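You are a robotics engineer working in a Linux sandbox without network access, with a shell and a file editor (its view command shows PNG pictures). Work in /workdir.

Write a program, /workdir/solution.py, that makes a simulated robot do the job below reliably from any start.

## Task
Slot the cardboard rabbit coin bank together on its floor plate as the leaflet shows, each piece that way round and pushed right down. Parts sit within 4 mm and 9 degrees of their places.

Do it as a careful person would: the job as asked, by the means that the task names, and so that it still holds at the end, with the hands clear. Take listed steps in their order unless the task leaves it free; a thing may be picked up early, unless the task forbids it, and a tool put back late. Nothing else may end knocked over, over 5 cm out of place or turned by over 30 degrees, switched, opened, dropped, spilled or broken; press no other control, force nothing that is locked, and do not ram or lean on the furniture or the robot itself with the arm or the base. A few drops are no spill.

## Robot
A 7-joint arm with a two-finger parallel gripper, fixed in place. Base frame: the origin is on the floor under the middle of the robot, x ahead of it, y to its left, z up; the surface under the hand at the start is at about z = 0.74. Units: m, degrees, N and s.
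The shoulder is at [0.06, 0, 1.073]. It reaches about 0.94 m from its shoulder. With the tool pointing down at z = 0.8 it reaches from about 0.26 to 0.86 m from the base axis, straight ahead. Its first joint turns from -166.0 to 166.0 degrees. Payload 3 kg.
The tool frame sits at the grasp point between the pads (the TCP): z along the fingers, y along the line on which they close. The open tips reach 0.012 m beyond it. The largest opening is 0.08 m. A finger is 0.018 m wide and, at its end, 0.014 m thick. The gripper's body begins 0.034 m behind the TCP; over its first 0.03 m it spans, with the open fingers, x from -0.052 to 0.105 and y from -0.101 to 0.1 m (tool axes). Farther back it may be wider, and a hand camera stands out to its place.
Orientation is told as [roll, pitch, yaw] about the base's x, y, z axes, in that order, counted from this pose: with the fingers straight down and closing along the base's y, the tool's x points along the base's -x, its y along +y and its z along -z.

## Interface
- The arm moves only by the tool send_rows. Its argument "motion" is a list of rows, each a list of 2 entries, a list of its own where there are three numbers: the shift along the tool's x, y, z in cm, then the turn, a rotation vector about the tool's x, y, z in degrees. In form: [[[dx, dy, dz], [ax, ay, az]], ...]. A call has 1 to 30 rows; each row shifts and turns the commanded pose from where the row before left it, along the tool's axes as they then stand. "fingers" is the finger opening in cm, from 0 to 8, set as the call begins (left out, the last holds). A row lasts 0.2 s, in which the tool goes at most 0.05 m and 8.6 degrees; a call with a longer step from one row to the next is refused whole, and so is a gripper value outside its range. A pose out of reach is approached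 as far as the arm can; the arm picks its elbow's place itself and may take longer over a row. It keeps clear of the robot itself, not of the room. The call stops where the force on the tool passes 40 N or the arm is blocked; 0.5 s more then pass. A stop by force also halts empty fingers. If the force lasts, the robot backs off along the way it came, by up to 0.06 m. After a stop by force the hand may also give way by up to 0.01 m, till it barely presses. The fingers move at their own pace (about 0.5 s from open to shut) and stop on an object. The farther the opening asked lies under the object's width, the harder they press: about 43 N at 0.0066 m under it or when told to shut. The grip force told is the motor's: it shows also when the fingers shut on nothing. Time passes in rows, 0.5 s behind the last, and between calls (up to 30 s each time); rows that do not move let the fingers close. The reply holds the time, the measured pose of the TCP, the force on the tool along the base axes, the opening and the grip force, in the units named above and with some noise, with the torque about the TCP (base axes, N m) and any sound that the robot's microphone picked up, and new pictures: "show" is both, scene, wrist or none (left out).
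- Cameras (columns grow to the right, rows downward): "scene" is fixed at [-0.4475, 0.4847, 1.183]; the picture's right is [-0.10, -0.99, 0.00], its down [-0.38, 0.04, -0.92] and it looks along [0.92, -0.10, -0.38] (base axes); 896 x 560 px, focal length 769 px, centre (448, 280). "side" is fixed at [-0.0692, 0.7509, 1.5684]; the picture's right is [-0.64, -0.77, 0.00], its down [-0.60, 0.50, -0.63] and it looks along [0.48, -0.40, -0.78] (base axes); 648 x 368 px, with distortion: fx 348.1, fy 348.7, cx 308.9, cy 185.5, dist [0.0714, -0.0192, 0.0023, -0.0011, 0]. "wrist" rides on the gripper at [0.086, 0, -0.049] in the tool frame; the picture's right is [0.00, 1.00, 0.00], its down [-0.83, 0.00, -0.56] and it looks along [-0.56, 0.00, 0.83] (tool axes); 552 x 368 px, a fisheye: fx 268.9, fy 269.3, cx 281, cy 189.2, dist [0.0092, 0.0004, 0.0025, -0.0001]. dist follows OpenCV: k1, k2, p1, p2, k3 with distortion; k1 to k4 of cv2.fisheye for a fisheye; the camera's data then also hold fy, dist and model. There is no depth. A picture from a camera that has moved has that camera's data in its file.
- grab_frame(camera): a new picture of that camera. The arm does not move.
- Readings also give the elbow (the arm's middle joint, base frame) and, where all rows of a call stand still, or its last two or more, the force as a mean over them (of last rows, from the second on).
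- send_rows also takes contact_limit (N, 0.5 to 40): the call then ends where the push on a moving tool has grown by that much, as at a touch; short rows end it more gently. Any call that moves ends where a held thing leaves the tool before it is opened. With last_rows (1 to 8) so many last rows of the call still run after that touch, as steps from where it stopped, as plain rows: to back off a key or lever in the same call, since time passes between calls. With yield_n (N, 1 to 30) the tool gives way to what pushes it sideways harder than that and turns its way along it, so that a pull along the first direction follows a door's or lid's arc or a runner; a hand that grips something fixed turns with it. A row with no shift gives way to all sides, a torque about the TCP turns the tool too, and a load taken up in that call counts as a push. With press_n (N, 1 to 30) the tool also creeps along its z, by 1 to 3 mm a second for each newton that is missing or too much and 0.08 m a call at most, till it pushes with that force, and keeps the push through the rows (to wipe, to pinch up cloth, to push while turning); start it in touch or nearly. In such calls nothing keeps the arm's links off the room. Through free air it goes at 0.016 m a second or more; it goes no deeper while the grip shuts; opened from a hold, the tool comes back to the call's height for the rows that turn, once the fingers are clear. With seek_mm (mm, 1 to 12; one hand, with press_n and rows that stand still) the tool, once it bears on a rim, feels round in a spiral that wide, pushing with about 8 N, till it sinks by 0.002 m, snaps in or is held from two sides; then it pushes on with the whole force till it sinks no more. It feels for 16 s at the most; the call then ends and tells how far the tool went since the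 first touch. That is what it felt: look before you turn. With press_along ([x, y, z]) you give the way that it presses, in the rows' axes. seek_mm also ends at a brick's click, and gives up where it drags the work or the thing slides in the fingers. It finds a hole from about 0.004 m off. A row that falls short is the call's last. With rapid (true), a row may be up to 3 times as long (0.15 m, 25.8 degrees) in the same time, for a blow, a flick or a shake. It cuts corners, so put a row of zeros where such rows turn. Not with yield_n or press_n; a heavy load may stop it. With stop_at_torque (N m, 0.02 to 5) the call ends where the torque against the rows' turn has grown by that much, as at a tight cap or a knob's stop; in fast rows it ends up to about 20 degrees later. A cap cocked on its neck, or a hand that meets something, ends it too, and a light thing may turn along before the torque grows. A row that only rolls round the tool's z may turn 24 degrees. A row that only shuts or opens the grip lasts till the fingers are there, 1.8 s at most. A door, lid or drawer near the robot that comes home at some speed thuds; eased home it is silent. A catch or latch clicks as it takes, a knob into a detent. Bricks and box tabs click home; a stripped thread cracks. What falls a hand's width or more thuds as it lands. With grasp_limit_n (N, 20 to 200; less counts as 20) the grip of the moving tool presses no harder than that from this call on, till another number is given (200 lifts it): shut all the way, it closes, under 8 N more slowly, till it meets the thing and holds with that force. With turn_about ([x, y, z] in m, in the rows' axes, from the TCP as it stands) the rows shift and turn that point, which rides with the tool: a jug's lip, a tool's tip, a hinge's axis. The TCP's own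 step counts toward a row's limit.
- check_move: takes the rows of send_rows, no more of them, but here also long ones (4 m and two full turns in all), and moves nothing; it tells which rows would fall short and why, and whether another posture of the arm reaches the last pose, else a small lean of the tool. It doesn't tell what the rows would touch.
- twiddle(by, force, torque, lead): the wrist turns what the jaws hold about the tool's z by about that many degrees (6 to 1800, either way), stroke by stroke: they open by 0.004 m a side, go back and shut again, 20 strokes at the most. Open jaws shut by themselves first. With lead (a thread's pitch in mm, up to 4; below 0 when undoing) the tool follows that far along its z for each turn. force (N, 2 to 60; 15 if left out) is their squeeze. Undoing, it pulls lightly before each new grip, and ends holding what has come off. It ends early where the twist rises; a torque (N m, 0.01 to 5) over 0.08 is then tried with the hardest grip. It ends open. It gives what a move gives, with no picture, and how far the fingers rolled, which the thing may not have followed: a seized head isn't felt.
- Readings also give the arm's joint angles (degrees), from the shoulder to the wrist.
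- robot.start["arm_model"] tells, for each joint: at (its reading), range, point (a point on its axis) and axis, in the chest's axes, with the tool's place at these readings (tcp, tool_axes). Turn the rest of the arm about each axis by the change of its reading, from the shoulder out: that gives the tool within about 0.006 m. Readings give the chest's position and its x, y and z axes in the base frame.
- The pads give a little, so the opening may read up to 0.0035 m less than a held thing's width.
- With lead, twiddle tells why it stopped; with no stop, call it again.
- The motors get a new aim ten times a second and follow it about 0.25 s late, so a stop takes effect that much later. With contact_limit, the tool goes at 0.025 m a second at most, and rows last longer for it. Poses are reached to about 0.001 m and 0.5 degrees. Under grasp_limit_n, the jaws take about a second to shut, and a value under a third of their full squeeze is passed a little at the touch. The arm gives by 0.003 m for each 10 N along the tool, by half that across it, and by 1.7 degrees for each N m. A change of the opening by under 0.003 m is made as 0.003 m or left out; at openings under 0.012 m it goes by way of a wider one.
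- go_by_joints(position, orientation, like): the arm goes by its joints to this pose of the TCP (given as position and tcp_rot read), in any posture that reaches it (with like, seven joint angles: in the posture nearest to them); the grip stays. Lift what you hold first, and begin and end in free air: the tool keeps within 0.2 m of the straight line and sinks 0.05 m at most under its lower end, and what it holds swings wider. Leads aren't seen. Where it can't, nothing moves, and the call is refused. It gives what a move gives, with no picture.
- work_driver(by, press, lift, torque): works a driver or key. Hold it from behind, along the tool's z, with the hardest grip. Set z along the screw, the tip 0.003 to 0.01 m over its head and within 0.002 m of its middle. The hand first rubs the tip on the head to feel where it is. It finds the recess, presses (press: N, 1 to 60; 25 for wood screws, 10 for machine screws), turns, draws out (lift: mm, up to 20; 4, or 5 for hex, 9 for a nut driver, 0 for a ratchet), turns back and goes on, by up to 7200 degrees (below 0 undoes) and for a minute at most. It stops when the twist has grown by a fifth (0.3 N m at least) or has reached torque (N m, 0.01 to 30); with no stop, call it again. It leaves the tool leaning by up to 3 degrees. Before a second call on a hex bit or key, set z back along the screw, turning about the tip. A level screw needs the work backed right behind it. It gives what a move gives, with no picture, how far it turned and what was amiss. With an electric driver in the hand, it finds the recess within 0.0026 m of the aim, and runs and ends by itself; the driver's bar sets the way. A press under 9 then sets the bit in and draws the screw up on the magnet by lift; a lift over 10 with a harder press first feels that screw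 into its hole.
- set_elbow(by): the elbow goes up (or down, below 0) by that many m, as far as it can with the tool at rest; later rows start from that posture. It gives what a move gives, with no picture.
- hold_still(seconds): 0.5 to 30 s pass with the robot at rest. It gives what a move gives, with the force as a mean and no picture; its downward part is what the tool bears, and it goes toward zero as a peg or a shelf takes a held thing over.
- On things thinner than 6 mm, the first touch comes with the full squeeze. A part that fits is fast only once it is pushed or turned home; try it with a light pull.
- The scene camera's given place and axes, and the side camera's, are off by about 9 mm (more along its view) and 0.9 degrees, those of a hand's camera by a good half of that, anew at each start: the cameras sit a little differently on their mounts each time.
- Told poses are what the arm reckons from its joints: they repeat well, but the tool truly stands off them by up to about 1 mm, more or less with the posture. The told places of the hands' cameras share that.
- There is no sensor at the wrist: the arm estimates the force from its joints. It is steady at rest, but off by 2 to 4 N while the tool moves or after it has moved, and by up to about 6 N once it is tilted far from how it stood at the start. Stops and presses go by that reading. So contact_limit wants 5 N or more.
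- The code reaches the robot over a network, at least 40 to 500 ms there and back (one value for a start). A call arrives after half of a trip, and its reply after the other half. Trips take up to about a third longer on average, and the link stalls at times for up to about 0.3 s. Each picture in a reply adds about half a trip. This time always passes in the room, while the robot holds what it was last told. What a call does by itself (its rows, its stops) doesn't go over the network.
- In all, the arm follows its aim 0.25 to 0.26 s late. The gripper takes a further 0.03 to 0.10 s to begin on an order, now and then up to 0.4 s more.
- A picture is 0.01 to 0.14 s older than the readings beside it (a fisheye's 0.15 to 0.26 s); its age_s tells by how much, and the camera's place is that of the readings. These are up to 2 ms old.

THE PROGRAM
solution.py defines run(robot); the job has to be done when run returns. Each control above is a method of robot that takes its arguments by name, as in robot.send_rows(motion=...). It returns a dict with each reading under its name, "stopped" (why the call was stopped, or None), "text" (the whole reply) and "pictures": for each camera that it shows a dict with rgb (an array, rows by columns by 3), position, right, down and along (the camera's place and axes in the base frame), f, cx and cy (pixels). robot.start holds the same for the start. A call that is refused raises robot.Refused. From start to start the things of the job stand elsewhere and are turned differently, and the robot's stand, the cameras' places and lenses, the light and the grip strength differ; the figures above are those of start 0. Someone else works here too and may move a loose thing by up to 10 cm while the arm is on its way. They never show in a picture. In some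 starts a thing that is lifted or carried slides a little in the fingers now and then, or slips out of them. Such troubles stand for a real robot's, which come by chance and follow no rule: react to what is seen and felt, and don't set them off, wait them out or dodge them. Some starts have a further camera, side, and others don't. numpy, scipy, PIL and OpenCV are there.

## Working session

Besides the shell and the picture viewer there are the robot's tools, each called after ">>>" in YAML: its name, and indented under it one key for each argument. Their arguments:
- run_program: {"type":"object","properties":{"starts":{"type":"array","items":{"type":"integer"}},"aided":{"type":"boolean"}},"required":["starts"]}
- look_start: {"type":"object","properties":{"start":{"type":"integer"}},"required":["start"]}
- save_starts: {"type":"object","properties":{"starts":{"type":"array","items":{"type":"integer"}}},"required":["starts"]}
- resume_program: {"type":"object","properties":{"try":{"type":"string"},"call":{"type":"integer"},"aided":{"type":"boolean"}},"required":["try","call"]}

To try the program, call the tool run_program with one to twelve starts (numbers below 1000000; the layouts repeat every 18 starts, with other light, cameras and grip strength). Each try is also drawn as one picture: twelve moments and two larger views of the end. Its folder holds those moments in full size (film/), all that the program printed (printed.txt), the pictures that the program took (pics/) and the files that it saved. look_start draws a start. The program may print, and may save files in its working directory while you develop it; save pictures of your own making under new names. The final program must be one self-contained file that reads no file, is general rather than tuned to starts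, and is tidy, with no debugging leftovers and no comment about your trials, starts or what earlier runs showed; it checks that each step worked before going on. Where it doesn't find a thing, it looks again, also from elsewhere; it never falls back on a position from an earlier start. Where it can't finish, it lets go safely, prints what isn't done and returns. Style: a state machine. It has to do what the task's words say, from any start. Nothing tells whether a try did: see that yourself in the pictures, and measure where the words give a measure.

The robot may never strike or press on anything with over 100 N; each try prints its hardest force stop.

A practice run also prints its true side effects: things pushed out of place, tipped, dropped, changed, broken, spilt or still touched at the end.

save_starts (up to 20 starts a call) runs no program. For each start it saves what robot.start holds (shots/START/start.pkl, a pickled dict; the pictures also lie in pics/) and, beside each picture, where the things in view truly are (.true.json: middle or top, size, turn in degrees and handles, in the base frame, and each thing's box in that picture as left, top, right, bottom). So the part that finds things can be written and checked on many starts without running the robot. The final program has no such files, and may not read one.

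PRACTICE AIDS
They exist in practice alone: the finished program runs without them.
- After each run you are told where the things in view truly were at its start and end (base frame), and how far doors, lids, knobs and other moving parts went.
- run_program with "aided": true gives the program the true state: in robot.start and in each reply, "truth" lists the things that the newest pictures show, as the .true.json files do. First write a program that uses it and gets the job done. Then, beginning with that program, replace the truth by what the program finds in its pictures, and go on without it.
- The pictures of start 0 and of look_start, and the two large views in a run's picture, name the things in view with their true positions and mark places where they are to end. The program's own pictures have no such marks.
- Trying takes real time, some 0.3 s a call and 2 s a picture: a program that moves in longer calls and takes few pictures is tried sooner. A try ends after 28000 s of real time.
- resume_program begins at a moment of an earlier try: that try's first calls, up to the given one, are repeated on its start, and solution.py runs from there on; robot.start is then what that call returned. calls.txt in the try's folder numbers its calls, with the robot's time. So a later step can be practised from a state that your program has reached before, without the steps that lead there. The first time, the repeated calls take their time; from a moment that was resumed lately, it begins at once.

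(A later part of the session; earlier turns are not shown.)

View /workdir/v/b.png

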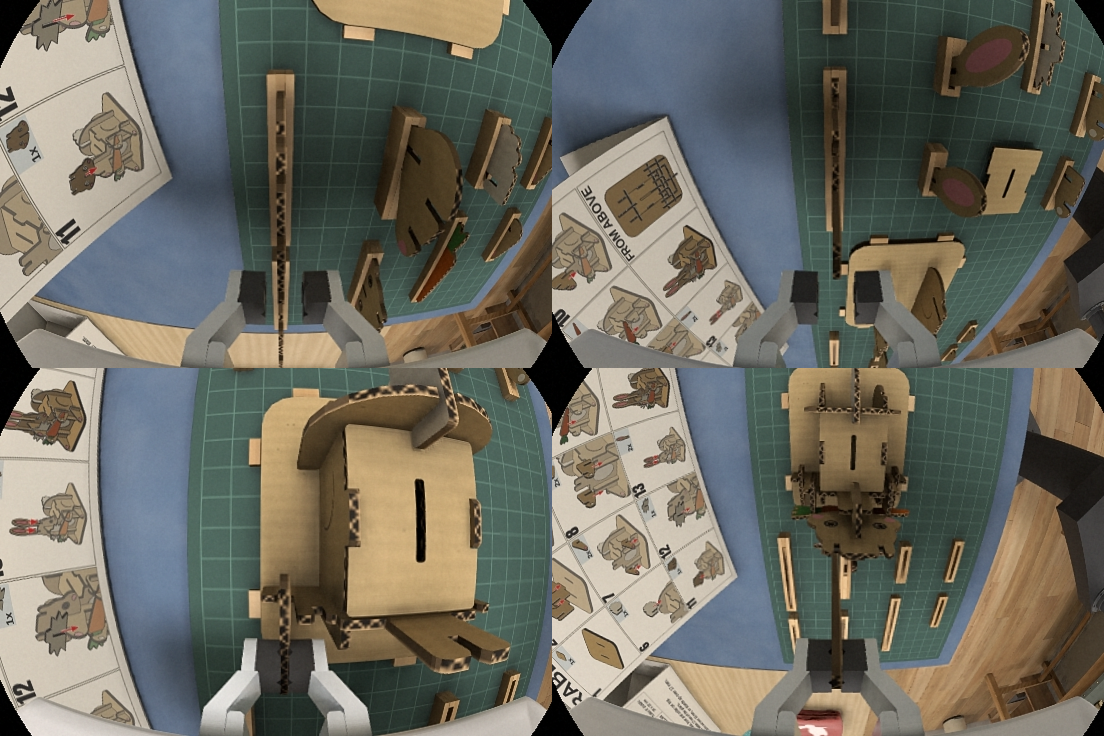

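```bash
cd /workdir && ls && cat build_dev.sh && wc -l src/*.py && cat src/a_head.py src/b_parts.py
```

```text
ba.py
base_explore.py
build_dev.sh
dev.py
f2.py
faces.py
faces_scene.pkl
fake.py
fit003.pkl
geom.py
grid0.py
gridfit.py
lib.py
ov1.py
ov2.py
pics
plan0.py
plan1.py
plan2.py
reach.py
runs
scene3.pkl
sheet.py
shots
show.py
show2.py
show3.py
show4.py
solution.py
src
start0
t_board.py
t_cal.py
t_find.py
t_fit.py
t_fit2.py
t_ik.py
t_plate.py
t_slip.py
tmp
v
cat src/a_head.py src/b_parts.py src/c_view.py src/d_arm.py src/e_fit.py src/f_find.py src/g_job.py src/x_dev.py > solution.py && python -c "import solution"
   67 src/a_head.py
  158 src/b_parts.py
  187 src/c_view.py
  102 src/d_arm.py
   74 src/e_fit.py
   44 src/f_find.py
  373 src/g_job.py
   47 src/x_dev.py
   98 src/x_exp1.py
   57 src/x_exp2.py
   37 src/x_exp3.py
 1244 total
"""Slots the cardboard rabbit coin bank together on its floor plate.

Lengths are in mm and angles in degrees. Poses are 4x4 matrices. The board
frame has its origin on the gridded board under the middle of the floor plate,
x along the board (the rabbit looks toward -x), y away from the robot, z up.
A piece's own frame has its outline in the x-z plane.
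"""
from copy import copy
from dataclasses import dataclass
from itertools import product

import cv2
import numpy as np
from scipy.spatial.transform import Rotation

inv = np.linalg.inv
norm = np.linalg.norm


# ---------------------------------------------------------------- poses

def shift(x=0.0, y=0.0, z=0.0):
    pose = np.eye(4)
    pose[:3, 3] = x, y, z
    return pose


def turn(x=0.0, y=0.0, z=0.0):
    pose = np.eye(4)
    pose[:3, :3] = Rotation.from_rotvec([x, y, z], degrees=True).as_matrix()
    return pose


def twist(six):
    """The pose of a shift and a rotation vector."""
    return shift(*six[:3]) @ turn(*six[3:6])


def untwist(pose):
    return np.r_[pose[:3, 3], Rotation.from_matrix(pose[:3, :3]).as_rotvec(degrees=True)]


def apply(pose, points):
    return np.asarray(points, float) @ pose[:3, :3].T + pose[:3, 3]


def gap(a, b):
    """How far two poses lie apart: a length and an angle."""
    six = untwist(inv(a) @ b)
    return norm(six[:3]), norm(six[3:])


def unit(vectors):
    return vectors / np.maximum(norm(vectors, axis=-1, keepdims=True), 1e-9)


def solve(misfit, start, spread, scale=np.inf, rounds=5):
    """Robust least squares. Each unknown is drawn toward 0 as far as its `spread` is small."""
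    x = np.array(start, float)
    for _ in range(rounds):
        off = misfit(x)
        slope = np.stack([(misfit(x + step) - off) / 1e-3 for step in 1e-3 * np.eye(len(x))], 1)
        weighted = slope.T / (1 + (off / scale) ** 2)
        pull = 1 / np.square(spread, dtype=float) * np.ones(len(x))
        x -= np.linalg.solve(weighted @ slope + np.diag(pull), weighted @ off + pull * x)
    return x


# ---------------------------------------------------------------- the kit

CARD = 4.0
PLATE_HALF = (88, 65)
PLATE_TOP = 8.0
RASTER, RASTER_REACH = 0.5, 130


def by_faces(x, z, lean=0, heading=0):
    """A grip across the card. The heading tells on which side the hand's camera is."""
    return shift(x, 0, z) @ turn(y=lean) @ turn(z=heading) @ turn(x=180)


class Kind:
    """A shape of the kit. `span` is the width between the fingers, `entry` the
    height over its seat from which a piece may touch others on its way down."""

    def __init__(self, name, outline, mirrored=False, grips=(), span=CARD, entry=0.0, drop=0.0):
        self.name, self.grips, self.span, self.entry, self.drop = name, grips, span, entry, drop
        corners = np.array([pair.split(",") for pair in outline.split()], float)
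        self.corners = np.vstack([corners, corners[::-1] * (-1, 1)]) if mirrored else corners
        self.mirrored = mirrored
        self.raster = np.zeros((int(2 * RASTER_REACH / RASTER),) * 2, np.uint8)
        cv2.fillPoly(self.raster, [np.int32(16 * (self.corners + RASTER_REACH) / RASTER)], 1, shift=4)
        points, tangents = [], []
        for a, b in zip(self.corners, np.roll(self.corners, -1, 0)):
            count = round(norm(b - a) / 2)
            points += [a + (b - a) * (k + 0.5) / count for k in range(count)]
            tangents += [unit(b - a)] * count
        self.rim = np.insert(points, 1, 0, axis=1)
        self.along = np.insert(tangents, 1, 0, axis=1)
        self.outward = np.cross((0, 1, 0), self.along)

    def covers(self, points):
        """Whether points of the piece's plane lie within its outline."""
        cells = np.clip(np.rint((points[..., ::2] + RASTER_REACH) / RASTER), 0, len(self.raster) - 1).astype(int)
        return self.raster[cells[..., 1], cells[..., 0]] > 0


PLATE = Kind("floor plate", "64,-65 73,-63.2 81,-58 86.2,-50 88,-41 88,41 86.2,50 81,58 73,63.2 64,65", True)
FLANK = Kind(
    "flank",
    """-47,0 -20,0 -20,-5 -17.5,-7.5 17.5,-7.5 20,-5 20,0 45,0 48.3,0.5 51,2 56.5,7.5 60.5,14 63,21 64,29
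    62.9,37 60.3,44 56.3,50.3 52.6,54 52,55.5 52,59 51,62.5 48.8,65 45.5,66 42,66 40.2,63 40.2,33 35.8,33
    35.8,63 34,66 10,66 10,70.5 8,73 -8,73 -10,70.5 -10,66 -34,66 -35.8,63 -35.8,33 -40.2,33 -40.2,63
    -42,66 -45,66 -48.5,65 -51,62.5 -52,59 -52,5 -51.3,2.5 -49.5,0.7""",
    grips=[by_faces(0, 68), by_faces(10, 64, 20), by_faces(22, 64, 40)], entry=7.5)
CHEST = Kind(
    "chest",
    """23,0 24.8,3 24.8,33 29.2,33 29.2,3 31,0 59,0 62,1.5 63,4 63,24 62,26.5 59,28 56,28 54.2,25 54.2,14
    49.8,14 49.8,25 48,28 46,28 46,60 44.5,63 41,64 39.2,61 39.2,51 34.8,51 34.8,61 33,64 31,64 31,68 27,72
    14,72 14,106 12.5,109 10,110 4,110 2.2,107 2.2,95""",
    True, [by_faces(0, 104)], entry=66)
RUMP = Kind(
    "rump",
    """23,0 24.8,3 24.8,33 29.2,33 29.2,3 31,0 39,0 42,1.5 43,4 43,52 42,63 39.3,71.5 35.3,79 29.5,85.7
    22.5,90.7 14.5,94 4,96 2.2,93 2.2,85.3""",
    True, [by_faces(0, 92), by_faces(0, 92, -20), by_faces(-10, 90, -40)], entry=66)
BACK = Kind(
    "back",
    "10.2,-24.8 10.2,-29 34,-29 35.5,-27.5 35.5,27.5 34,29 10.2,29 10.2,24.8",
    True, [turn(x=90) @ shift(-22, 0, 10) @ turn(z=180) @ turn(x=180)], span=58, entry=7)
TAIL = Kind(
    "tail",
    """-2.2,0 2.2,0 2.2,-19.8 4,-23 7.1,-22.9 8.4,-23.6 9.2,-26.1 11.1,-28.5 13.9,-29.7 16.1,-29.7 18.7,-28.5
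    21.1,-30.3 24.9,-31.5 27.7,-30.8 29.7,-28.8 30.6,-26.1 33.9,-26.3 36.9,-25.1 38.9,-22.5 39.4,-19.8
    38.7,-16.8 41.1,-15.1 42.7,-11.3 41.4,-7.1 38.7,-4.9 39.4,-2.3 38.9,0.9 36.9,3.5 33.9,4.7 30.6,4.4
    29.6,7.2 27.4,9.2 24.9,9.7 22.1,9.1 19.4,7.5 15.2,7.5 14.6,9.2 13.6,11.2 11.7,12 -8.1,12 -10.1,11.2
    -11,9.2 -11,-11.5 -10.1,-13.6 -8.1,-14.5 -4,-14.5 -2.2,-11.5""",
    grips=[by_faces(26, 10, 30, 180)], entry=34)
FOOT = Kind(
    "foot",
    """-2.2,0 2.2,0 2.2,-11 4,-14 10.2,-14 12.5,-6.7 13.9,-0.2 13.7,3.8 12.2,7.3 9.5,10.5 6.2,12.5 2,13.8
    -2,13.8 -7,12.3 -13.5,10 -41,0.1 -44,-1.9 -45.8,-4.7 -45.7,-7.7 -43.8,-10.5 -40.5,-12.5 -36,-13.6
    -31,-14 -4,-14 -2.2,-11""",
    grips=[by_faces(-21, 11, -30)], entry=28)
PAW = Kind(
    "paw",
    """-2.2,0 2.2,0 2.2,-19 4,-22 7,-21.9 9.3,-20.9 10.6,-19.2 11,-17.2 11,10.3 10.3,12.8 8.8,14.3 6.5,15
    -20,15.6 -21.8,12.6 -21.8,2.8 -26.2,2.8 -26.2,12.6 -28,15.7 -30.5,15.8 -34.5,14.8 -37.7,12.6 -40,9
    -41,4.8 -40.8,0.8 -39.5,-2.7 -37,-5.7 -9.5,-21.3 -7,-21.9 -4,-22 -2.2,-19""",
    grips=[by_faces(-30, 10)], entry=35)
CARROT = Kind(
    "carrot",
    """-39.2,0 -34.8,0 -34.8,-2.7 -33,-5.7 21.1,-10.5 24.6,-10 27.1,-8.5 28.9,-6.5 32.9,-6.5 34.8,-3.5 34.8,0
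    39.2,0 39.2,-4 41,-7 43.6,-8.2 48.1,-9.6 53.6,-10.5 56.3,-10.2 57.7,-8.8 57.3,-7 55.1,-5 52.6,-3.5
    52.3,-2.5 53.1,-1.6 57.1,-0.2 58.7,1.8 57.1,3.9 53.1,5.3 52.3,6.3 52.8,7.3 55.4,8.8 57.5,11 57.9,12.7
    56.6,14 53.6,14.5 48.1,13.5 41.1,11.2 35.1,9.2 31.6,9.1 30.1,10 28.6,13.3 26.6,15.5 24.4,16.8 21.1,17.2
    4.6,14.8 -57.9,5.8 -60.4,4.3 -61.4,1.5 -60.4,-1.3 -57.9,-2.8 -46.9,-3.9 -46,-4.5 -45.9,-5.6 -41,-5.7
    -39.2,-2.7""",
    grips=[by_faces(22, 21, 20, 180), by_faces(22, 21, 20)], entry=20, drop=5)
MUZZLE = Kind(
    "muzzle",
    """-2.2,0 2.2,0 2.2,-21.6 4,-24.6 12,-24.6 12,-20.1 13.4,-19.8 14.2,-19.1 18.7,-3.9 20.7,3.1 21.9,11.6
    21.5,16.6 20.5,22.1 18.7,25.6 15.9,29.3 12.4,32.1 9.2,34.1 4.9,36.4 -0.1,37.8 -5.1,38.1 -10,37.1
    -11.8,34.1 -11.8,16.8 -16.2,16.8 -16.2,32.4 -17.9,35.1 -24.1,33.3 -34.1,29.3 -35.9,28.4 -37.8,25.8
    -37.8,9.9 -42.2,9.9 -42.2,22.6 -43.8,25.4 -48.1,24 -52.6,21.8 -55.9,18.8 -58.3,15.1 -59.5,11.1 -59.8,7.1
    -59.3,3.6 -57.9,-0.1 -55.6,-3.4 -52.1,-6.1 -48.1,-8 -31.1,-13.9 -19.6,-18.8 -15.1,-19.1 -13.8,-19.4
    -12.9,-21.4 -12.9,-35.9 -12.4,-37.6 -11.3,-38.7 -9.6,-39 -4,-39 -2.2,-35.9""",
    grips=[by_faces(0, 35)], entry=54)
FACE = Kind(
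    "face",
    """2.2,0 2.2,-26.4 4,-29.4 8.2,-29.3 16.2,-28.3 23.2,-26.4 30.2,-23.9 35.2,-20.7 38.2,-16.7 39.6,-13.2
    39.9,-10.7 39.2,-7.2 37.7,-4.7 34.2,-1.7 32.2,-0.2 31.7,1.3 31.7,6.3 31.2,11.3 30.2,14.8 28.2,18.8
    25.9,22.8 25.9,32.3 25.2,34.8 23.7,36.7 21.7,37.6 20,37.8 18.2,34.8 18.2,25.7 13.8,25.7 13.8,34.8 12,37.8""",
    True, [by_faces(0, 38)], entry=50)
WHISKERS = Kind(
    "whiskers",
    "2.2,0 2.2,-15 4,-18 12,-18 29,-20 23,-12 36,-8 23,-3 29,4 10,3 8,12",
    True, [shift(0, 0, 9) @ turn(z=-90) @ turn(x=180)], span=58, entry=37)
EAR = Kind(
    "ear",
    """-2.2,0 2.2,0 2.2,-19 4,-22 7.1,-22 9,-21.4 10,-19.4 10,4.4 13.8,11.2 17.2,20.6 19.4,30.6 20.2,40.6
    19.9,49.4 18.8,56.2 17.2,61.2 14.9,65.6 12.1,68.1 9.1,69 5.9,68.1 2.5,65.6 -0.9,61.2 -3.8,55.6 -6.9,48.1
    -9.4,38.8 -10.5,29.4 -10.6,21.9 -10,10.6 -10,-19.1 -9.1,-21.2 -7.1,-22 -4,-22 -2.2,-19""",
    grips=[by_faces(7, 58)], entry=34)

FLAT = turn(x=-90)


@dataclass(eq=False)
class Piece:
    """`seat` is where it belongs, `pose` where it was last seen; it slots into the pieces named in `into`."""
    name: str
    kind: Kind
    seat: np.ndarray
    into: tuple = ()
    pose: np.ndarray = None
    seated: bool = False


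def leaflet():
    """The floor plate and the pieces in the order of the leaflet's steps."""
    def at(x, y, z, yaw=0):
        return shift(x, y, PLATE_TOP + z) @ turn(z=yaw)

    flanks = ("far flank", "near flank")
    return [
        Piece("floor plate", PLATE, at(0, 0, -CARD / 2) @ FLAT, pose=at(0, 0, -CARD / 2) @ FLAT, seated=True),
        Piece("far flank", FLANK, at(0, 27, 0), ("floor plate",)),
        Piece("near flank", FLANK, at(0, -27, 0), ("floor plate",)),
        Piece("chest", CHEST, at(-38, 0, 0, -90), flanks),
        Piece("rump", RUMP, at(38, 0, 0, -90), flanks),
        Piece("back", BACK, at(0, 0, 68, 180) @ FLAT, flanks),
        Piece("tail", TAIL, at(38, 0, 85.3), ("rump",)),
        Piece("far foot", FOOT, at(-38, 52, 14), ("chest",)),
        Piece("near foot", FOOT, at(-38, -52, 14), ("chest",)),
        Piece("far paw", PAW, at(-38, 37, 51), ("chest",)),
        Piece("near paw", PAW, at(-38, -37, 51), ("chest",)),
        Piece("carrot", CARROT, at(-62, 0, 53.8, 90), ("far paw", "near paw")),
        Piece("muzzle", MUZZLE, at(-38, 0, 95), ("chest",)),
        Piece("face", FACE, at(-52, 0, 111.8, -90), ("muzzle",)),
        Piece("whiskers", WHISKERS, at(-78, 0, 104.9, -90), ("muzzle",)),
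        Piece("far ear", EAR, at(-52, 16, 137.5), ("face",)),
        Piece("near ear", EAR, at(-52, -16, 137.5), ("face",)),
    ]
```

```bash
cd /workdir && cat src/c_view.py src/d_arm.py
```

```text
# ---------------------------------------------------------------- pictures

FINGER = [((-10, 10), (-1, 17), (-9, 14)), ((-11, 12), (5, 27), (-24, -5)), ((-12, 12), (10, 32), (-40, -20))]


def sample(image, pixels):
    """Values of an image at any array of pixel positions; 0 outside it."""
    flat = pixels.reshape(-1, 2).astype(np.float32)
    padded = np.resize(flat, (len(flat) // 1024 + 1, 1024, 2))
    values = cv2.remap(image, padded, None, cv2.INTER_LINEAR)
    return values.reshape((-1,) + image.shape[2:])[:len(flat)].reshape(pixels.shape[:-1] + image.shape[2:])


def warmth(rgb):
    """Above about -0.1 on card and wood, below that on the green board and the blue table."""
    return np.log((rgb[..., 0] + 6) / (rgb[..., 1] + 6))


class View:
    """A picture. `told` is its camera in the base frame as the robot tells it,
    `pose` the camera in the board frame as far as that is known."""

    def __init__(self, picture, tool=None, opening=0.0):
        self.focal = np.array([picture["f"], picture.get("fy", picture["f"])])
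        self.centre = np.array([picture["cx"], picture["cy"]])
        self.fisheye = picture["dist"] if picture.get("model") == "fisheye" else None
        self.told = shift(*1000 * np.array(picture["position"]))
        axes = np.array([picture["right"], picture["down"], picture["along"]]).T
        self.told[:3, :3] = Rotation.from_matrix(axes).as_matrix()
        self.pose = None
        rgb = picture["rgb"].astype(np.float32) + 4
        self.size = np.array(rgb.shape[1::-1])
        self.rgb = cv2.GaussianBlur(rgb, (0, 0), 0.6)
        self.grey = np.log(self.rgb).mean(2)
        red, green, blue = cv2.split(np.log(cv2.GaussianBlur(rgb, (0, 0), 1.2)))
        self.green = ((green - red > 0.1) & (green - blue > -0.03)).astype(np.float32)
        self.board_warmth = np.median(warmth(self.rgb)[self.green > 0]) + 0.1 if self.green.any() else -0.2
        self.fingers = np.zeros_like(self.green)
        if tool is not None:
            for box in FINGER:
                for side in (-1, 1):
                    corners = (np.array(list(product(*box))) + (0, opening / 2, 0)) * (1, side, 1)
                    pixels = self.project(apply(tool, corners), self.told)
                    cv2.fillConvexPoly(self.fingers, cv2.convexHull(np.int32(pixels)), 1)

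    def behind_fingers(self, pixels):
        return sample(self.fingers, pixels) > 0

    def project(self, points, pose=None):
        local = apply(inv(self.pose if pose is None else pose), points)
        xy, depth = local[..., :2], local[..., 2:]
        if self.fisheye is None:
            return self.centre + self.focal * xy / np.maximum(depth, 1)
        angle = np.arctan2(norm(xy, axis=-1, keepdims=True), depth)
        bent = angle * np.polyval(np.r_[self.fisheye[::-1], 1], angle ** 2)
        return self.centre + self.focal * unit(xy) * bent

    def shows(self, pixels, margin=6):
        inside = ((pixels > margin) & (pixels < self.size - 1 - margin)).all(-1)
        if self.fisheye is None:
            return inside
        return inside & (norm(pixels - self.centre, axis=-1) < 1.03 * self.focal[0])

    def flatten(self, image, xs, ys, z=0.0):
        """An image laid onto a level plane of the board frame, and where it was in view."""
        pixels = self.project(np.stack(np.broadcast_arrays(xs[None], ys[:, None], z), -1))
        return sample(image, pixels), self.shows(pixels)


# ---------------------------------------------------------------- the board

GRID = 20
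BOARD_X, BOARD_Y = (-410, 410), (-205, 115)


def grid_samples():
    xs = np.arange(BOARD_X[0] + 10, BOARD_X[1], GRID)
    ys = np.arange(BOARD_Y[0] + 10, BOARD_Y[1], GRID)
    rows = [(x, y + d, 0, 0, 1, 0) for x in xs for y in ys[:-1] for d in (6, 14)]
    rows += [(x + d, y, 0, 1, 0, 0) for x in xs[:-1] for y in ys for d in (6, 14)]
    return np.hsplit(np.array(rows, float), 2)


GRID_POINTS, GRID_ALONG = grid_samples()


def peak(profiles, offsets):
    """Place and height of each profile's highest peak; no height at a profile's end."""
    top = profiles.argmax(1)
    inner = np.clip(top, 1, len(offsets) - 2)
    low, mid, high = (profiles[np.arange(len(top)), inner + k] for k in (-1, 0, 1))
    part = 0.5 * (low - high) / np.minimum(low - 2 * mid + high, -1e-6)
    return offsets[inner] + np.clip(part, -1, 1) * (offsets[1] - offsets[0]), mid * (top == inner)


def find_grid_lines(view, reach):
    """Grid points on bare board, the pixels where their lines are seen, and the lines' normals."""
    pixels = view.project(GRID_POINTS)
    along = view.project(GRID_POINTS + GRID_ALONG) - pixels
    normal = unit(along[:, ::-1] * (-1, 1))
    across = abs(((view.project(GRID_POINTS + GRID_ALONG[:, [1, 0, 2]]) - pixels) * normal).sum(1))
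    keep = view.shows(pixels) & (across * GRID > 8) & (norm(along, axis=1) * GRID > 6)
    keep &= sample(cv2.erode(view.green, np.ones((7, 7))), pixels) > 0.9
    pixels, along, normal = pixels[keep], along[keep], normal[keep]
    offsets = np.arange(-reach - 2.5, reach + 2.51, 0.5)
    across = pixels[:, None] + normal[:, None] * offsets[:, None]
    profiles = np.mean([sample(view.grey, across + k * along[:, None]) for k in range(-3, 4)], 0)
    ridge = profiles[:, 5:-5] - (profiles[:, :-10] + profiles[:, 10:]) / 2
    offset, height = peak(ridge, offsets[5:-5])
    seen = height > 0.03
    return GRID_POINTS[keep][seen], (pixels + normal * offset[:, None])[seen], normal[seen], keep.sum()


def fit_grid(view, reaches=(6, 4, 2, 2)):
    """Sets view.pose by the board's grid; tells whether the grid bears that out."""
    start = view.pose
    for reach in reaches:
        points, pixels, normals, tried = find_grid_lines(view, reach)
        if len(points) < 40:
            return False

        def misfit(six):
            return ((view.project(points, start @ twist(six)) - pixels) * normals).sum(1)

        six = solve(misfit, untwist(inv(start) @ view.pose), (20, 20, 20, 3, 3, 3), reach / 5)
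        view.pose = start @ twist(six)
    good = (abs(misfit(six)) < 0.5).sum()
    view.note = (int(good), int(tried), round(float(np.median(abs(misfit(six)))), 2))  #DBG
    return good >= max(40, 0.6 * tried)


def grid_frame(view):
    """Some frame that lies on the board's grid, from the grid's two waves in the flattened picture."""
    steps = np.arange(-512, 512, 2.0)
    xs, ys = view.pose[0, 3] + steps, view.pose[1, 3] + steps
    ridge = view.grey - cv2.GaussianBlur(view.grey, (0, 0), 2.5)
    bare, shown = view.flatten(cv2.erode(view.green, np.ones((9, 9))), xs, ys)
    weight = bare * shown / (1 + (steps[None] ** 2 + steps[:, None] ** 2) / 250 ** 2) ** 2
    if weight.sum() < 300:
        return None
    lines = view.flatten(ridge, xs, ys)[0] * weight
    power = np.fft.fftshift(abs(np.fft.fft2(lines, (2048, 2048)))).astype(np.float32)
    angle, rate = np.meshgrid(np.radians(np.arange(0, 90, 0.25)), np.linspace(0.9, 1.1, 41) / GRID)
    waves = [rate[..., None] * np.stack([np.cos(angle + a), np.sin(angle + a)], -1) for a in (0, np.pi / 2)]
    best = np.prod([sample(power, 1024 + 4096 * wave) for wave in waves], 0).argmax()
    places = np.stack(np.meshgrid(xs, ys), -1)
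    origin = (places * weight[..., None]).sum((0, 1)) / weight.sum()
    for wave in (wave.reshape(-1, 2)[best] for wave in waves):
        phase = np.angle((lines * np.exp(2j * np.pi * (places - origin) @ wave)).sum())
        origin = origin + phase / (2 * np.pi) * wave / (wave @ wave)
    return shift(*origin) @ turn(z=np.degrees(angle.flat[best])) @ shift(y=-GRID_POINTS[-1, 1] % GRID - GRID)


def find_board(view):
    """Sets view.pose from a level guess of any place and heading; tells whether one pose alone fits."""
    frame = grid_frame(view)
    if frame is None:
        return False
    view.pose = inv(frame) @ view.pose
    if not fit_grid(view, (5, 4, 3, 2, 2)):
        return False
    xs, ys = np.arange(-500, 500, 5) + 2.5, np.arange(-295, 205, 5) + 2.5
    x, y = np.meshgrid(xs, ys)
    plate = (abs(x) < PLATE_HALF[0] - 8) & (abs(y) < PLATE_HALF[1] - 5)
    board = (abs(x) < BOARD_X[1]) & (y > BOARD_Y[0]) & (y < BOARD_Y[1])
    if_green = np.select([plate, board], [-8, 1], -4).astype(np.float32)
    if_other = np.select([plate, board], [1, -0.3], 0).astype(np.float32)
    spread = np.arange(-25, 26) * GRID
    wide_xs, wide_ys = np.arange(-1000, 1000, 5) + 2.5, np.arange(-795, 705, 5) + 2.5
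    on_line = shift(y=GRID_POINTS[-1, 1])
    found, options = view.pose, []
    for quarter in range(4):
        view.pose = on_line @ turn(z=90 * quarter) @ inv(on_line) @ found
        if (view.told @ inv(view.pose))[:2, 1] @ view.told[:2, 3] < 0:
            continue
        green, shown = view.flatten(view.green, wide_xs, wide_ys)
        score = (cv2.matchTemplate(green * shown, if_green, cv2.TM_CCORR)
                 + cv2.matchTemplate((1 - green) * shown, if_other, cv2.TM_CCORR))[::4, ::4]
        for index in np.argsort(-score, axis=None)[:2]:
            row, column = np.unravel_index(index, score.shape)
            options.append((score[row, column], shift(-spread[column], -spread[row]) @ view.pose))
    options.sort(key=lambda option: -option[0])
    view.pose = options[0][1]
    view.margin = options[0][0] - options[1][0]  #DBG
    return fit_grid(view, (3, 2, 2)) and options[0][0] - options[1][0] > 150


# ---------------------------------------------------------------- the arm

FINGERS_DOWN = turn(y=180)
STILL = [[0, 0, 0], [0, 0, 0]]


class Arm:
    """Moves the tool to poses in the base frame."""

    def __init__(self, robot):
        self.robot = robot
        self.reading = robot.start
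        self.aim = self.pose
        model = robot.start["arm_model"]
        chest = shift(*1000 * np.array(robot.start["chest position"]))
        chest[:3, :3] = np.transpose(robot.start["chest axes"])
        self.rest = np.array(model["at"])
        self.limits = np.array(model["range"])
        self.points = apply(chest, 1000 * np.array(model["point"]))
        self.axes = unit(np.array(model["axis"]) @ chest[:3, :3].T)
        self.rest_pose = self.pose

    @property
    def pose(self):
        pose = shift(*1000 * np.array(self.reading["position"]))
        pose[:3, :3] = Rotation.from_euler("xyz", self.reading["tcp_rot"], degrees=True).as_matrix()
        return pose @ FINGERS_DOWN

    @property
    def opening(self):
        return 1000 * self.reading["gripper_width"]

    def forward(self, joints):
        pose = np.eye(4)
        for point, axis, angle in zip(self.points, self.axes, joints - self.rest):
            pose = pose @ shift(*point) @ turn(*angle * axis) @ shift(*-point)
        return pose @ self.rest_pose

    def split(self, pose):
        """A pose's yaw, on the branch that the last joint can reach, and the tilt that is left."""
        x, y, z, w = Rotation.from_matrix((pose @ FINGERS_DOWN)[:3, :3]).as_quat()
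        middle = self.bearing(pose) - self.limits[6].mean()
        yaw = (2 * np.degrees(np.arctan2(z, w)) - middle + 180) % 360 - 180 + middle
        return yaw, untwist(turn(z=-yaw) @ pose @ FINGERS_DOWN)[3:]

    def bearing(self, pose):
        x, y, _ = pose[:3, 3] - self.points[1]
        return np.degrees(np.arctan2(y, x))

    def posture(self, pose):
        """Joint angles for a pose with the elbow up, and how far they stay from limits and full stretch."""
        bearing = self.bearing(pose)
        easy = np.array([bearing, 20, 0, 100, 0, 60, bearing - self.split(pose)[0]])

        def misfit(change):
            return untwist(inv(pose) @ self.forward(easy + change)) * (1, 1, 1, 5, 5, 5)

        change = np.zeros(7)
        for spread in (0.1, 0.3, 1, 3):
            change = solve(misfit, change, spread * np.array([3, 3, 1, 3, 3, 3, 3]), rounds=3)
        joints = easy + change
        room = min((joints - self.limits[:, 0]).min(), (self.limits[:, 1] - joints).min(), joints[3] - 42)
        return joints, room if norm(misfit(change)) < 2 else -90

    def row_to(self, pose):
        """The row that leads the aim to a pose, rounded as the robot takes it."""
        six = untwist(inv(self.aim) @ pose)
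        step, swing = (six[:3] / 10).round(2), six[3:].round(2)
        self.aim = self.aim @ shift(*10 * step) @ turn(*swing)
        return [step.tolist(), swing.tolist()]

    def rows_to(self, goal, step):
        origin = self.aim
        (yaw0, tilt0), (yaw1, tilt1) = self.split(origin), self.split(goal)
        way = goal[:3, 3] - origin[:3, 3]
        swing = np.hypot(yaw1 - yaw0, norm(tilt1 - tilt0))
        count = int(np.ceil(max(norm(way) / step, swing / 7.5) - 0.02))
        return [self.row_to(shift(*origin[:3, 3] + part * way) @ turn(z=yaw0 + part * (yaw1 - yaw0))
                            @ turn(*tilt0 + part * (tilt1 - tilt0)) @ FINGERS_DOWN)
                for part in np.arange(1, count + 1) / max(count, 1)]

    def move(self, *legs, show="none", **options):
        """Goes straight from pose to pose, each leg given as (pose, mm a row); tells why it ended early, if it did."""
        rows = [row for goal, step in legs for row in self.rows_to(goal, step)]
        if show != "none":
            rows += [STILL] * 3
        calls = [rows[first:first + 30] for first in range(0, len(rows), 30)] or [[STILL]]
        for call in calls:
            self.reading = self.robot.send_rows(motion=call, show=show if call is calls[-1] else "none", **options)
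            why = self.reading["stopped"] or ("out of reach" in self.reading["text"] and "out of reach")
            if why:
                self.aim = self.pose
                return why
        return None

    def unwind(self):
        """Brings the elbow back up where it has wandered; needs free air round the hand."""
        joints = self.posture(self.aim)[0]
        orientation = Rotation.from_matrix((self.aim @ FINGERS_DOWN)[:3, :3]).as_euler("xyz", degrees=True)
        self.reading = self.robot.go_by_joints(position=(self.aim[:3, 3] / 1000).tolist(),
                                               orientation=orientation.tolist(), like=joints.tolist())
```

```bash
cd /workdir && cat src/g_job.py
```

```text
# ---------------------------------------------------------------- the job

FAST, SLOW, CREEP = 45, 8, 2
BOARD_HEIGHT = 747
EASY_REACH = 645
STANDING = (2, 0.3, 0.15, 0.3, 1, 0.3)
LYING = (2, 0.15, 2, 0.3, 3, 0.3)
SEATED = (0.3, 0.3, 0.3, 1, 1, 3)
PROBES = [(0, 0), (0, 0.7), (0, -0.7), (1.2, 0), (-1.2, 0), (0, 1.4), (0, -1.4)]
TRIES = 5


class Surprise(Exception):
    """Something did not go as planned; the job goes on by way of the state `recover`."""


def upright(heading):
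    return turn(z=heading) @ turn(x=180)


def raised(pose, height):
    return shift(z=max(height - pose[2, 3], 0)) @ pose


def middle(kind, pose):
    return apply(pose, (kind.rim.min(0) + kind.rim.max(0)) / 2)


class Job:
    """The state machine. Each state is a method that returns the next one."""

    def __init__(self, robot):
        self.robot, self.arm = robot, Arm(robot)
        self.pieces = leaflet()
        self.start_view = View(robot.start["pictures"]["wrist"], self.arm.pose, self.arm.opening)
        self.camera = inv(self.arm.pose) @ self.start_view.told
        self.mount = np.eye(4)
        self.board = None
        self.drawn = 0.0
        self.piece = self.grip = self.hold = None
        self.setbacks = 0

    def run(self):
        state = self.locate
        while state:
            self.enter(state)  #DBG
            try:
                state = state()
            except Surprise as surprise:
                print(f"{state.__name__}, {self.piece.name if self.piece else 'board'}: {str(surprise)[:60]}")
                self.setbacks += 1
                state = self.recover if self.setbacks <= TRIES else None

    # ------------------------------------------------------------ moving and looking

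    @property
    def here(self):
        return inv(self.board) @ self.arm.pose

    @property
    def aim(self):
        return inv(self.board) @ self.arm.aim

    def bodies(self, but=None):
        return [(piece.kind, piece.pose) for piece in self.pieces if piece.pose is not None and piece is not but]

    def room(self, pose):
        return self.arm.posture(self.board @ pose)[1]

    def feel(self, *legs, **options):
        """A move that may end early; tells why it did."""
        return self.arm.move(*[(self.board @ pose, step) for pose, step in legs], **options)

    def go(self, *legs, **options):
        why = self.feel(*legs, **options)
        if why:
            raise Surprise(why)

    def clear_height(self, start, goal):
        """How high the tool has to be to pass over all that stands near its way."""
        way = np.linspace(start[:2, 3], goal[:2, 3], 12)
        top = 115 if any(piece.pose is None for piece in self.pieces) else 40
        for kind, pose in self.bodies(self.piece if self.hold is not None else None):
            rim = apply(pose, kind.rim)
            if norm(rim[::8, None, :2] - way, axis=2).min() < 140:
                top = max(top, rim[:, 2].max())
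        hanging = 14
        if self.hold is not None:
            hanging = max(hanging, *(tool[2, 3] - apply(tool @ self.hold, self.piece.kind.rim)[:, 2].min()
                                     for tool in (start, goal)))
        return top + hanging + 25

    def way_to(self, goal):
        height = self.clear_height(self.aim, goal)
        return [(raised(self.aim, height), FAST), (raised(goal, height), FAST), (goal, 30)]

    def picture(self, *legs, **options):
        self.go(*legs, show="wrist", **options)
        view = View(self.arm.reading["pictures"]["wrist"], self.arm.pose, self.arm.opening)
        view.pose = inv(self.board) @ view.told @ self.mount
        return view

    def look(self, *legs, **options):
        """Moves, takes a picture and sets the board's place by it; a change has to show twice."""
        view = self.picture(*legs, **options)
        for _ in range(3):
            expected = view.pose
            if fit_grid(view):
                self.board = view.told @ self.mount @ inv(view.pose)
                if gap(expected, view.pose)[0] < 3:
                    return view
            view = self.picture()
        raise Surprise("the board is not where it was")

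    def eye(self, place, heading, target=None):
        """The tool's pose with the camera at a place; with a target, leaned most of the way toward it."""
        pose = upright(heading)
        if target is not None:
            axis = np.cross((pose @ self.camera)[:3, 2], unit(np.subtract(target, place)))
            pose = turn(*np.degrees(axis) * 0.8) @ pose
        return shift(*place - (pose @ self.camera @ self.mount)[:3, 3]) @ pose

    def reachable(self, poses):
        return max(poses, key=lambda pose: min(self.room(pose), 8))

    def eyes_on(self, piece, pose, floor):
        """Tool poses round a piece, those that show most of it first."""
        centre, rated = middle(piece.kind, pose), []
        for heading in range(-210, 121, 30):
            eye = self.eye(centre + apply(turn(z=heading), (150, 0, 130)), heading)
            eye = raised(eye, self.clear_height(eye, eye))
            view = copy(self.start_view)
            view.pose = eye @ self.camera
            _, _, tangent, _ = silhouette(view, piece.kind, pose, self.bodies(piece), floor)
            facing = abs(unit(view.pose[:3, 3] - centre) @ pose[:3, 1])
            rated.append((norm(tangent, axis=1).sum() * facing, eye))
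        rated.sort(key=lambda item: -item[0])
        return (eye for _, eye in rated if (eye @ self.camera)[1, 3] < BOARD_Y[1] + 25 and self.room(eye) > 8)

    # ------------------------------------------------------------ finding the board and the kit

    def locate(self):
        view = self.start_view
        view.pose = shift(z=-BOARD_HEIGHT) @ view.told
        if not find_board(view):
            raise Surprise("no board")
        self.board = view.told @ inv(view.pose)
        return self.calibrate

    def overview(self, tool):
        view = self.picture(*self.way_to(tool))
        return view if find_board(view) else None

    def calibrate(self):
        """Finds how the camera sits on the hand. Views between which only the wrist rolls count most."""
        spot = shift(0, -100, 175)
        stands = [(spot @ upright(heading), 1) for heading in (-180, -90, 0)]
        stands += [(spot @ shift(y=2.5 * lean) @ turn(x=lean) @ upright(-90), 0.4) for lean in (-22, 28)]
        views = [(self.overview(tool), weight) for tool, weight in stands]

        def misfit(x):
            return np.concatenate([
                untwist(inv(self.board @ twist(x[6:]) @ view.pose) @ view.told @ twist(x[:6]))
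                * (1, 1, 1, 5, 5, 5) * weight for view, weight in views if view])

        x = solve(misfit, np.zeros(12), 100)
        self.mount, self.board = twist(x[:6]), self.board @ twist(x[6:])
        return self.draw_nearer

    def slide_board(self, edge, height, by):
        """Slides the board along its y, with both fingertips at a height behind an edge."""
        way = np.sign(by)
        touch = shift(0, edge - 9 * way, height + 12) @ upright(-90)
        behind = shift(y=-7 * way) @ touch
        self.look(*self.way_to(shift(0, 0, 30) @ behind), fingers=8)
        before = self.board
        self.go((behind, 4), contact_limit=10)
        end = shift(y=by - 5 * way) @ touch
        self.go((shift(y=by) @ touch, 4), (end, SLOW), (shift(z=30) @ end, SLOW))
        self.find_again()
        self.drawn -= (inv(before) @ self.board)[1, 3]

    def find_again(self):
        for x, y, z in ((0, -150, 230), (0, -150, 330), (150, -200, 330), (-150, -200, 330)):
            tool = shift(x, y, z) @ upright(-90)
            view = self.overview(raised(tool, self.clear_height(tool, tool)))
            if view:
                self.board = view.told @ self.mount @ inv(view.pose)
                return
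        raise Surprise("the board is not in sight")

    def draw_nearer(self):
        too_far = -apply(inv(self.board), self.arm.points[1])[1] - EASY_REACH
        if too_far > 5:
            self.slide_board(PLATE_HALF[1] + 8, 2.5, -min(too_far, 45))
        return self.survey

    def survey(self):
        eyes = []
        for side, heading in ((1, 180), (-1, 0)):
            far = [((190 * side, y, 220), heading, (240 * side, -90, 20)) for y in (70, 40, 10, -20)]
            near = [((230 * side, y, 200), -90, (230 * side, -60, 20)) for y in (-290, -260, -230)]
            eyes += [near, far] if side < 0 else [far, near]
        views = [self.look(*self.way_to(self.reachable([self.eye(*eye) for eye in options]))) for options in eyes]
        self.find_pieces(views)
        return self.choose

    # ------------------------------------------------------------ one piece

    def choose(self):
        piece = self.piece = next((piece for piece in self.pieces if not piece.seated), None)
        if piece is None:
            return self.push_back
        if abs(self.arm.reading["joint angles"][2]) > 40:
            self.go((raised(self.aim, self.clear_height(self.aim, self.aim) + 50), FAST))
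            self.arm.unwind()
        self.grip = max(piece.kind.grips, key=lambda grip: min(
            self.room(shift(z=60) @ piece.pose @ grip), self.room(piece.pose @ grip), self.room(piece.seat @ grip), 8))
        return self.inspect

    @property
    def wide(self):
        return (self.piece.kind.span + 11.5) / 10

    @property
    def holding(self):
        return self.hold is not None and -3.6 < self.arm.opening - self.piece.kind.span < 1.5

    def inspect(self):
        piece = self.piece
        lying = piece.kind is BACK
        view = self.look(*self.way_to(next(self.eyes_on(piece, piece.pose, 0 if lying else 14))), fingers=self.wide)
        pose, share = fit_outline([view], piece.kind, piece.pose, LYING if lying else STANDING,
                                  self.bodies(piece), 0 if lying else 14)
        self.note("inspect", piece.pose, pose, share)  #DBG
        if share < 0.25:
            raise Surprise("not where it was")
        piece.pose = pose
        return self.grasp

    def grasp(self):
        piece = self.piece
        self.look(*self.way_to(shift(z=25) @ piece.pose @ self.grip))
        self.go((piece.pose @ self.grip, 5), contact_limit=10)
        squeeze = 20 if piece.kind.span > CARD else 200
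        if self.feel(fingers=0, grasp_limit_n=squeeze):
            self.go(fingers=0)
        self.look()  #DBG
        off = untwist(inv(self.here) @ piece.pose @ self.grip)
        self.hold = twist(off * (1, 0, 1, 0, 1, 0)) @ inv(self.grip)
        if not self.holding:
            raise Surprise("not in the fingers")
        return self.carry

    def place(self):
        """The piece's seat as the pieces that it slots into really stand."""
        piece, planned, real = self.piece, [], []
        for other in self.pieces:
            if other.name in piece.into:
                foot = apply(other.seat, apply(inv(other.seat), piece.seat[:3, 3]) * (1, 0, 1))
                joint = [foot, foot + (0, 0, piece.kind.entry)]
                planned += list(apply(inv(piece.seat), joint))
                real += list(apply(other.pose @ inv(other.seat), joint))
        six = solve(lambda six: (apply(piece.seat @ twist(six), planned) - real).ravel(), np.zeros(6), 20, rounds=2)
        return piece.seat @ twist(six)

    def carry_over(self, pose, height):
        """Lifts the piece out of where it is and takes it to a height over a pose."""
        lifted = shift(z=25) @ self.aim
        goal = shift(z=height) @ pose @ inv(self.hold)
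        clear = self.clear_height(self.aim, goal)
        self.look((lifted, SLOW), (raised(lifted, clear), FAST), (raised(goal, clear), FAST), (goal, 25))
        if not self.holding:
            raise Surprise("it left the fingers")

    def lower(self, place, height, end):
        """Feels the piece down toward a place, a little aside where it is blocked; tells whether it got there."""
        tool = place @ inv(self.hold)
        along = place[:3, 0] if self.piece.kind.span == CARD else tool[:3, 0]
        up = place[:3, abs(place[2, :3]).argmax()]
        up = up * np.sign(up[2])
        for x, y in PROBES:
            aside = x * along + y * np.cross(up, along)
            back = (shift(*up * 3) @ self.aim, SLOW) if x or y else (self.aim, SLOW)
            self.go(back, (shift(*aside + up * (height + 3)) @ tool, SLOW))
            self.feel((shift(*aside + up * (end or -2.5)) @ tool, CREEP), contact_limit=8)
            height = (self.here - tool)[:3, 3] @ up
            self.note("lower", shift(*aside) @ tool, self.here, height)  #DBG
            if not self.holding:
                raise Surprise("it left the fingers")
            if height < end + 2.2:
                return True
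        return False

    def let_go(self):
        span = self.piece.kind.span
        self.go(fingers=(span + (8 if span > CARD else 4.5)) / 10)
        self.hold = None
        self.go((shift(z=30) @ self.aim, SLOW))

    def carry(self):
        self.carry_over(self.place(), self.piece.kind.entry + 10)
        return self.insert

    def insert(self):
        kind = self.piece.kind
        if not self.lower(self.place(), kind.entry, kind.drop):
            raise Surprise("blocked")
        return self.release

    def release(self):
        piece = self.piece
        if not piece.into[0] in ("muzzle", "face"):
            self.go((shift(z=piece.kind.drop) @ self.place() @ inv(self.hold), SLOW))
        else:
            self.go((shift(z=piece.kind.drop) @ piece.seat @ inv(self.hold), SLOW))
        piece.pose = self.place()
        self.let_go()
        return self.press if piece.kind.drop else self.verify

    def press(self):
        """Pushes down, with shut fingertips, a piece that the hand could not take all the way."""
        piece = self.piece
        top = piece.kind.rim[abs(piece.kind.rim[:, 0]) < 2, 2].max()
        touch = shift(*apply(piece.pose, (0, 0, top))) @ turn(y=-15) @ upright(0) @ shift(z=-12)
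        self.look(*self.way_to(touch @ shift(z=-15)), fingers=0)
        self.feel((shift(z=-5) @ touch, CREEP), contact_limit=8)
        self.note("press", touch, self.here, 0)  #DBG
        self.go((touch @ shift(z=-25), SLOW))
        return self.verify

    def verify(self):
        piece = self.piece
        eyes = self.eyes_on(piece, piece.pose, PLATE_TOP + 1)
        views = [self.look(*self.way_to(next(eyes)))]
        if piece.kind in (MUZZLE, FACE, PAW):
            views.append(self.look(*self.way_to(next(eyes))))
        piece.seated = True
        self.setbacks = 0
        for other in self.pieces[1:]:
            if other is piece or (other.seated and other.kind in (PAW, MUZZLE, FACE)):
                pose, share = fit_outline(views, other.kind, other.pose, SEATED, self.bodies(other), PLATE_TOP + 1)
                self.note("verify " + other.name, other.seat, pose, share)  #DBG
                if share > 0.5 and other.kind in (PAW, MUZZLE, FACE):
                    other.pose = pose
        return self.choose

    # ------------------------------------------------------------ setbacks

    def recover(self):
        if not self.holding:
            self.hold = None
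            self.go(fingers=max(self.arm.opening / 10, self.wide if self.piece else 0))
        self.go((shift(z=self.piece.kind.entry + 10 if self.piece else 30) @ self.aim, SLOW))
        self.find_again()
        return self.put_back if self.holding else self.survey

    def put_back(self):
        """Returns the piece to its holder, where it can be seen and gripped anew."""
        piece = self.piece
        self.carry_over(piece.pose, 35)
        self.lower(piece.pose, 25, 0)
        self.let_go()
        return self.survey

    def push_back(self):
        for _ in range(2):
            if self.drawn > 3:
                self.slide_board(BOARD_Y[0], -4.5, self.drawn)
        self.go((raised(self.aim, 330), FAST))
        return None
```

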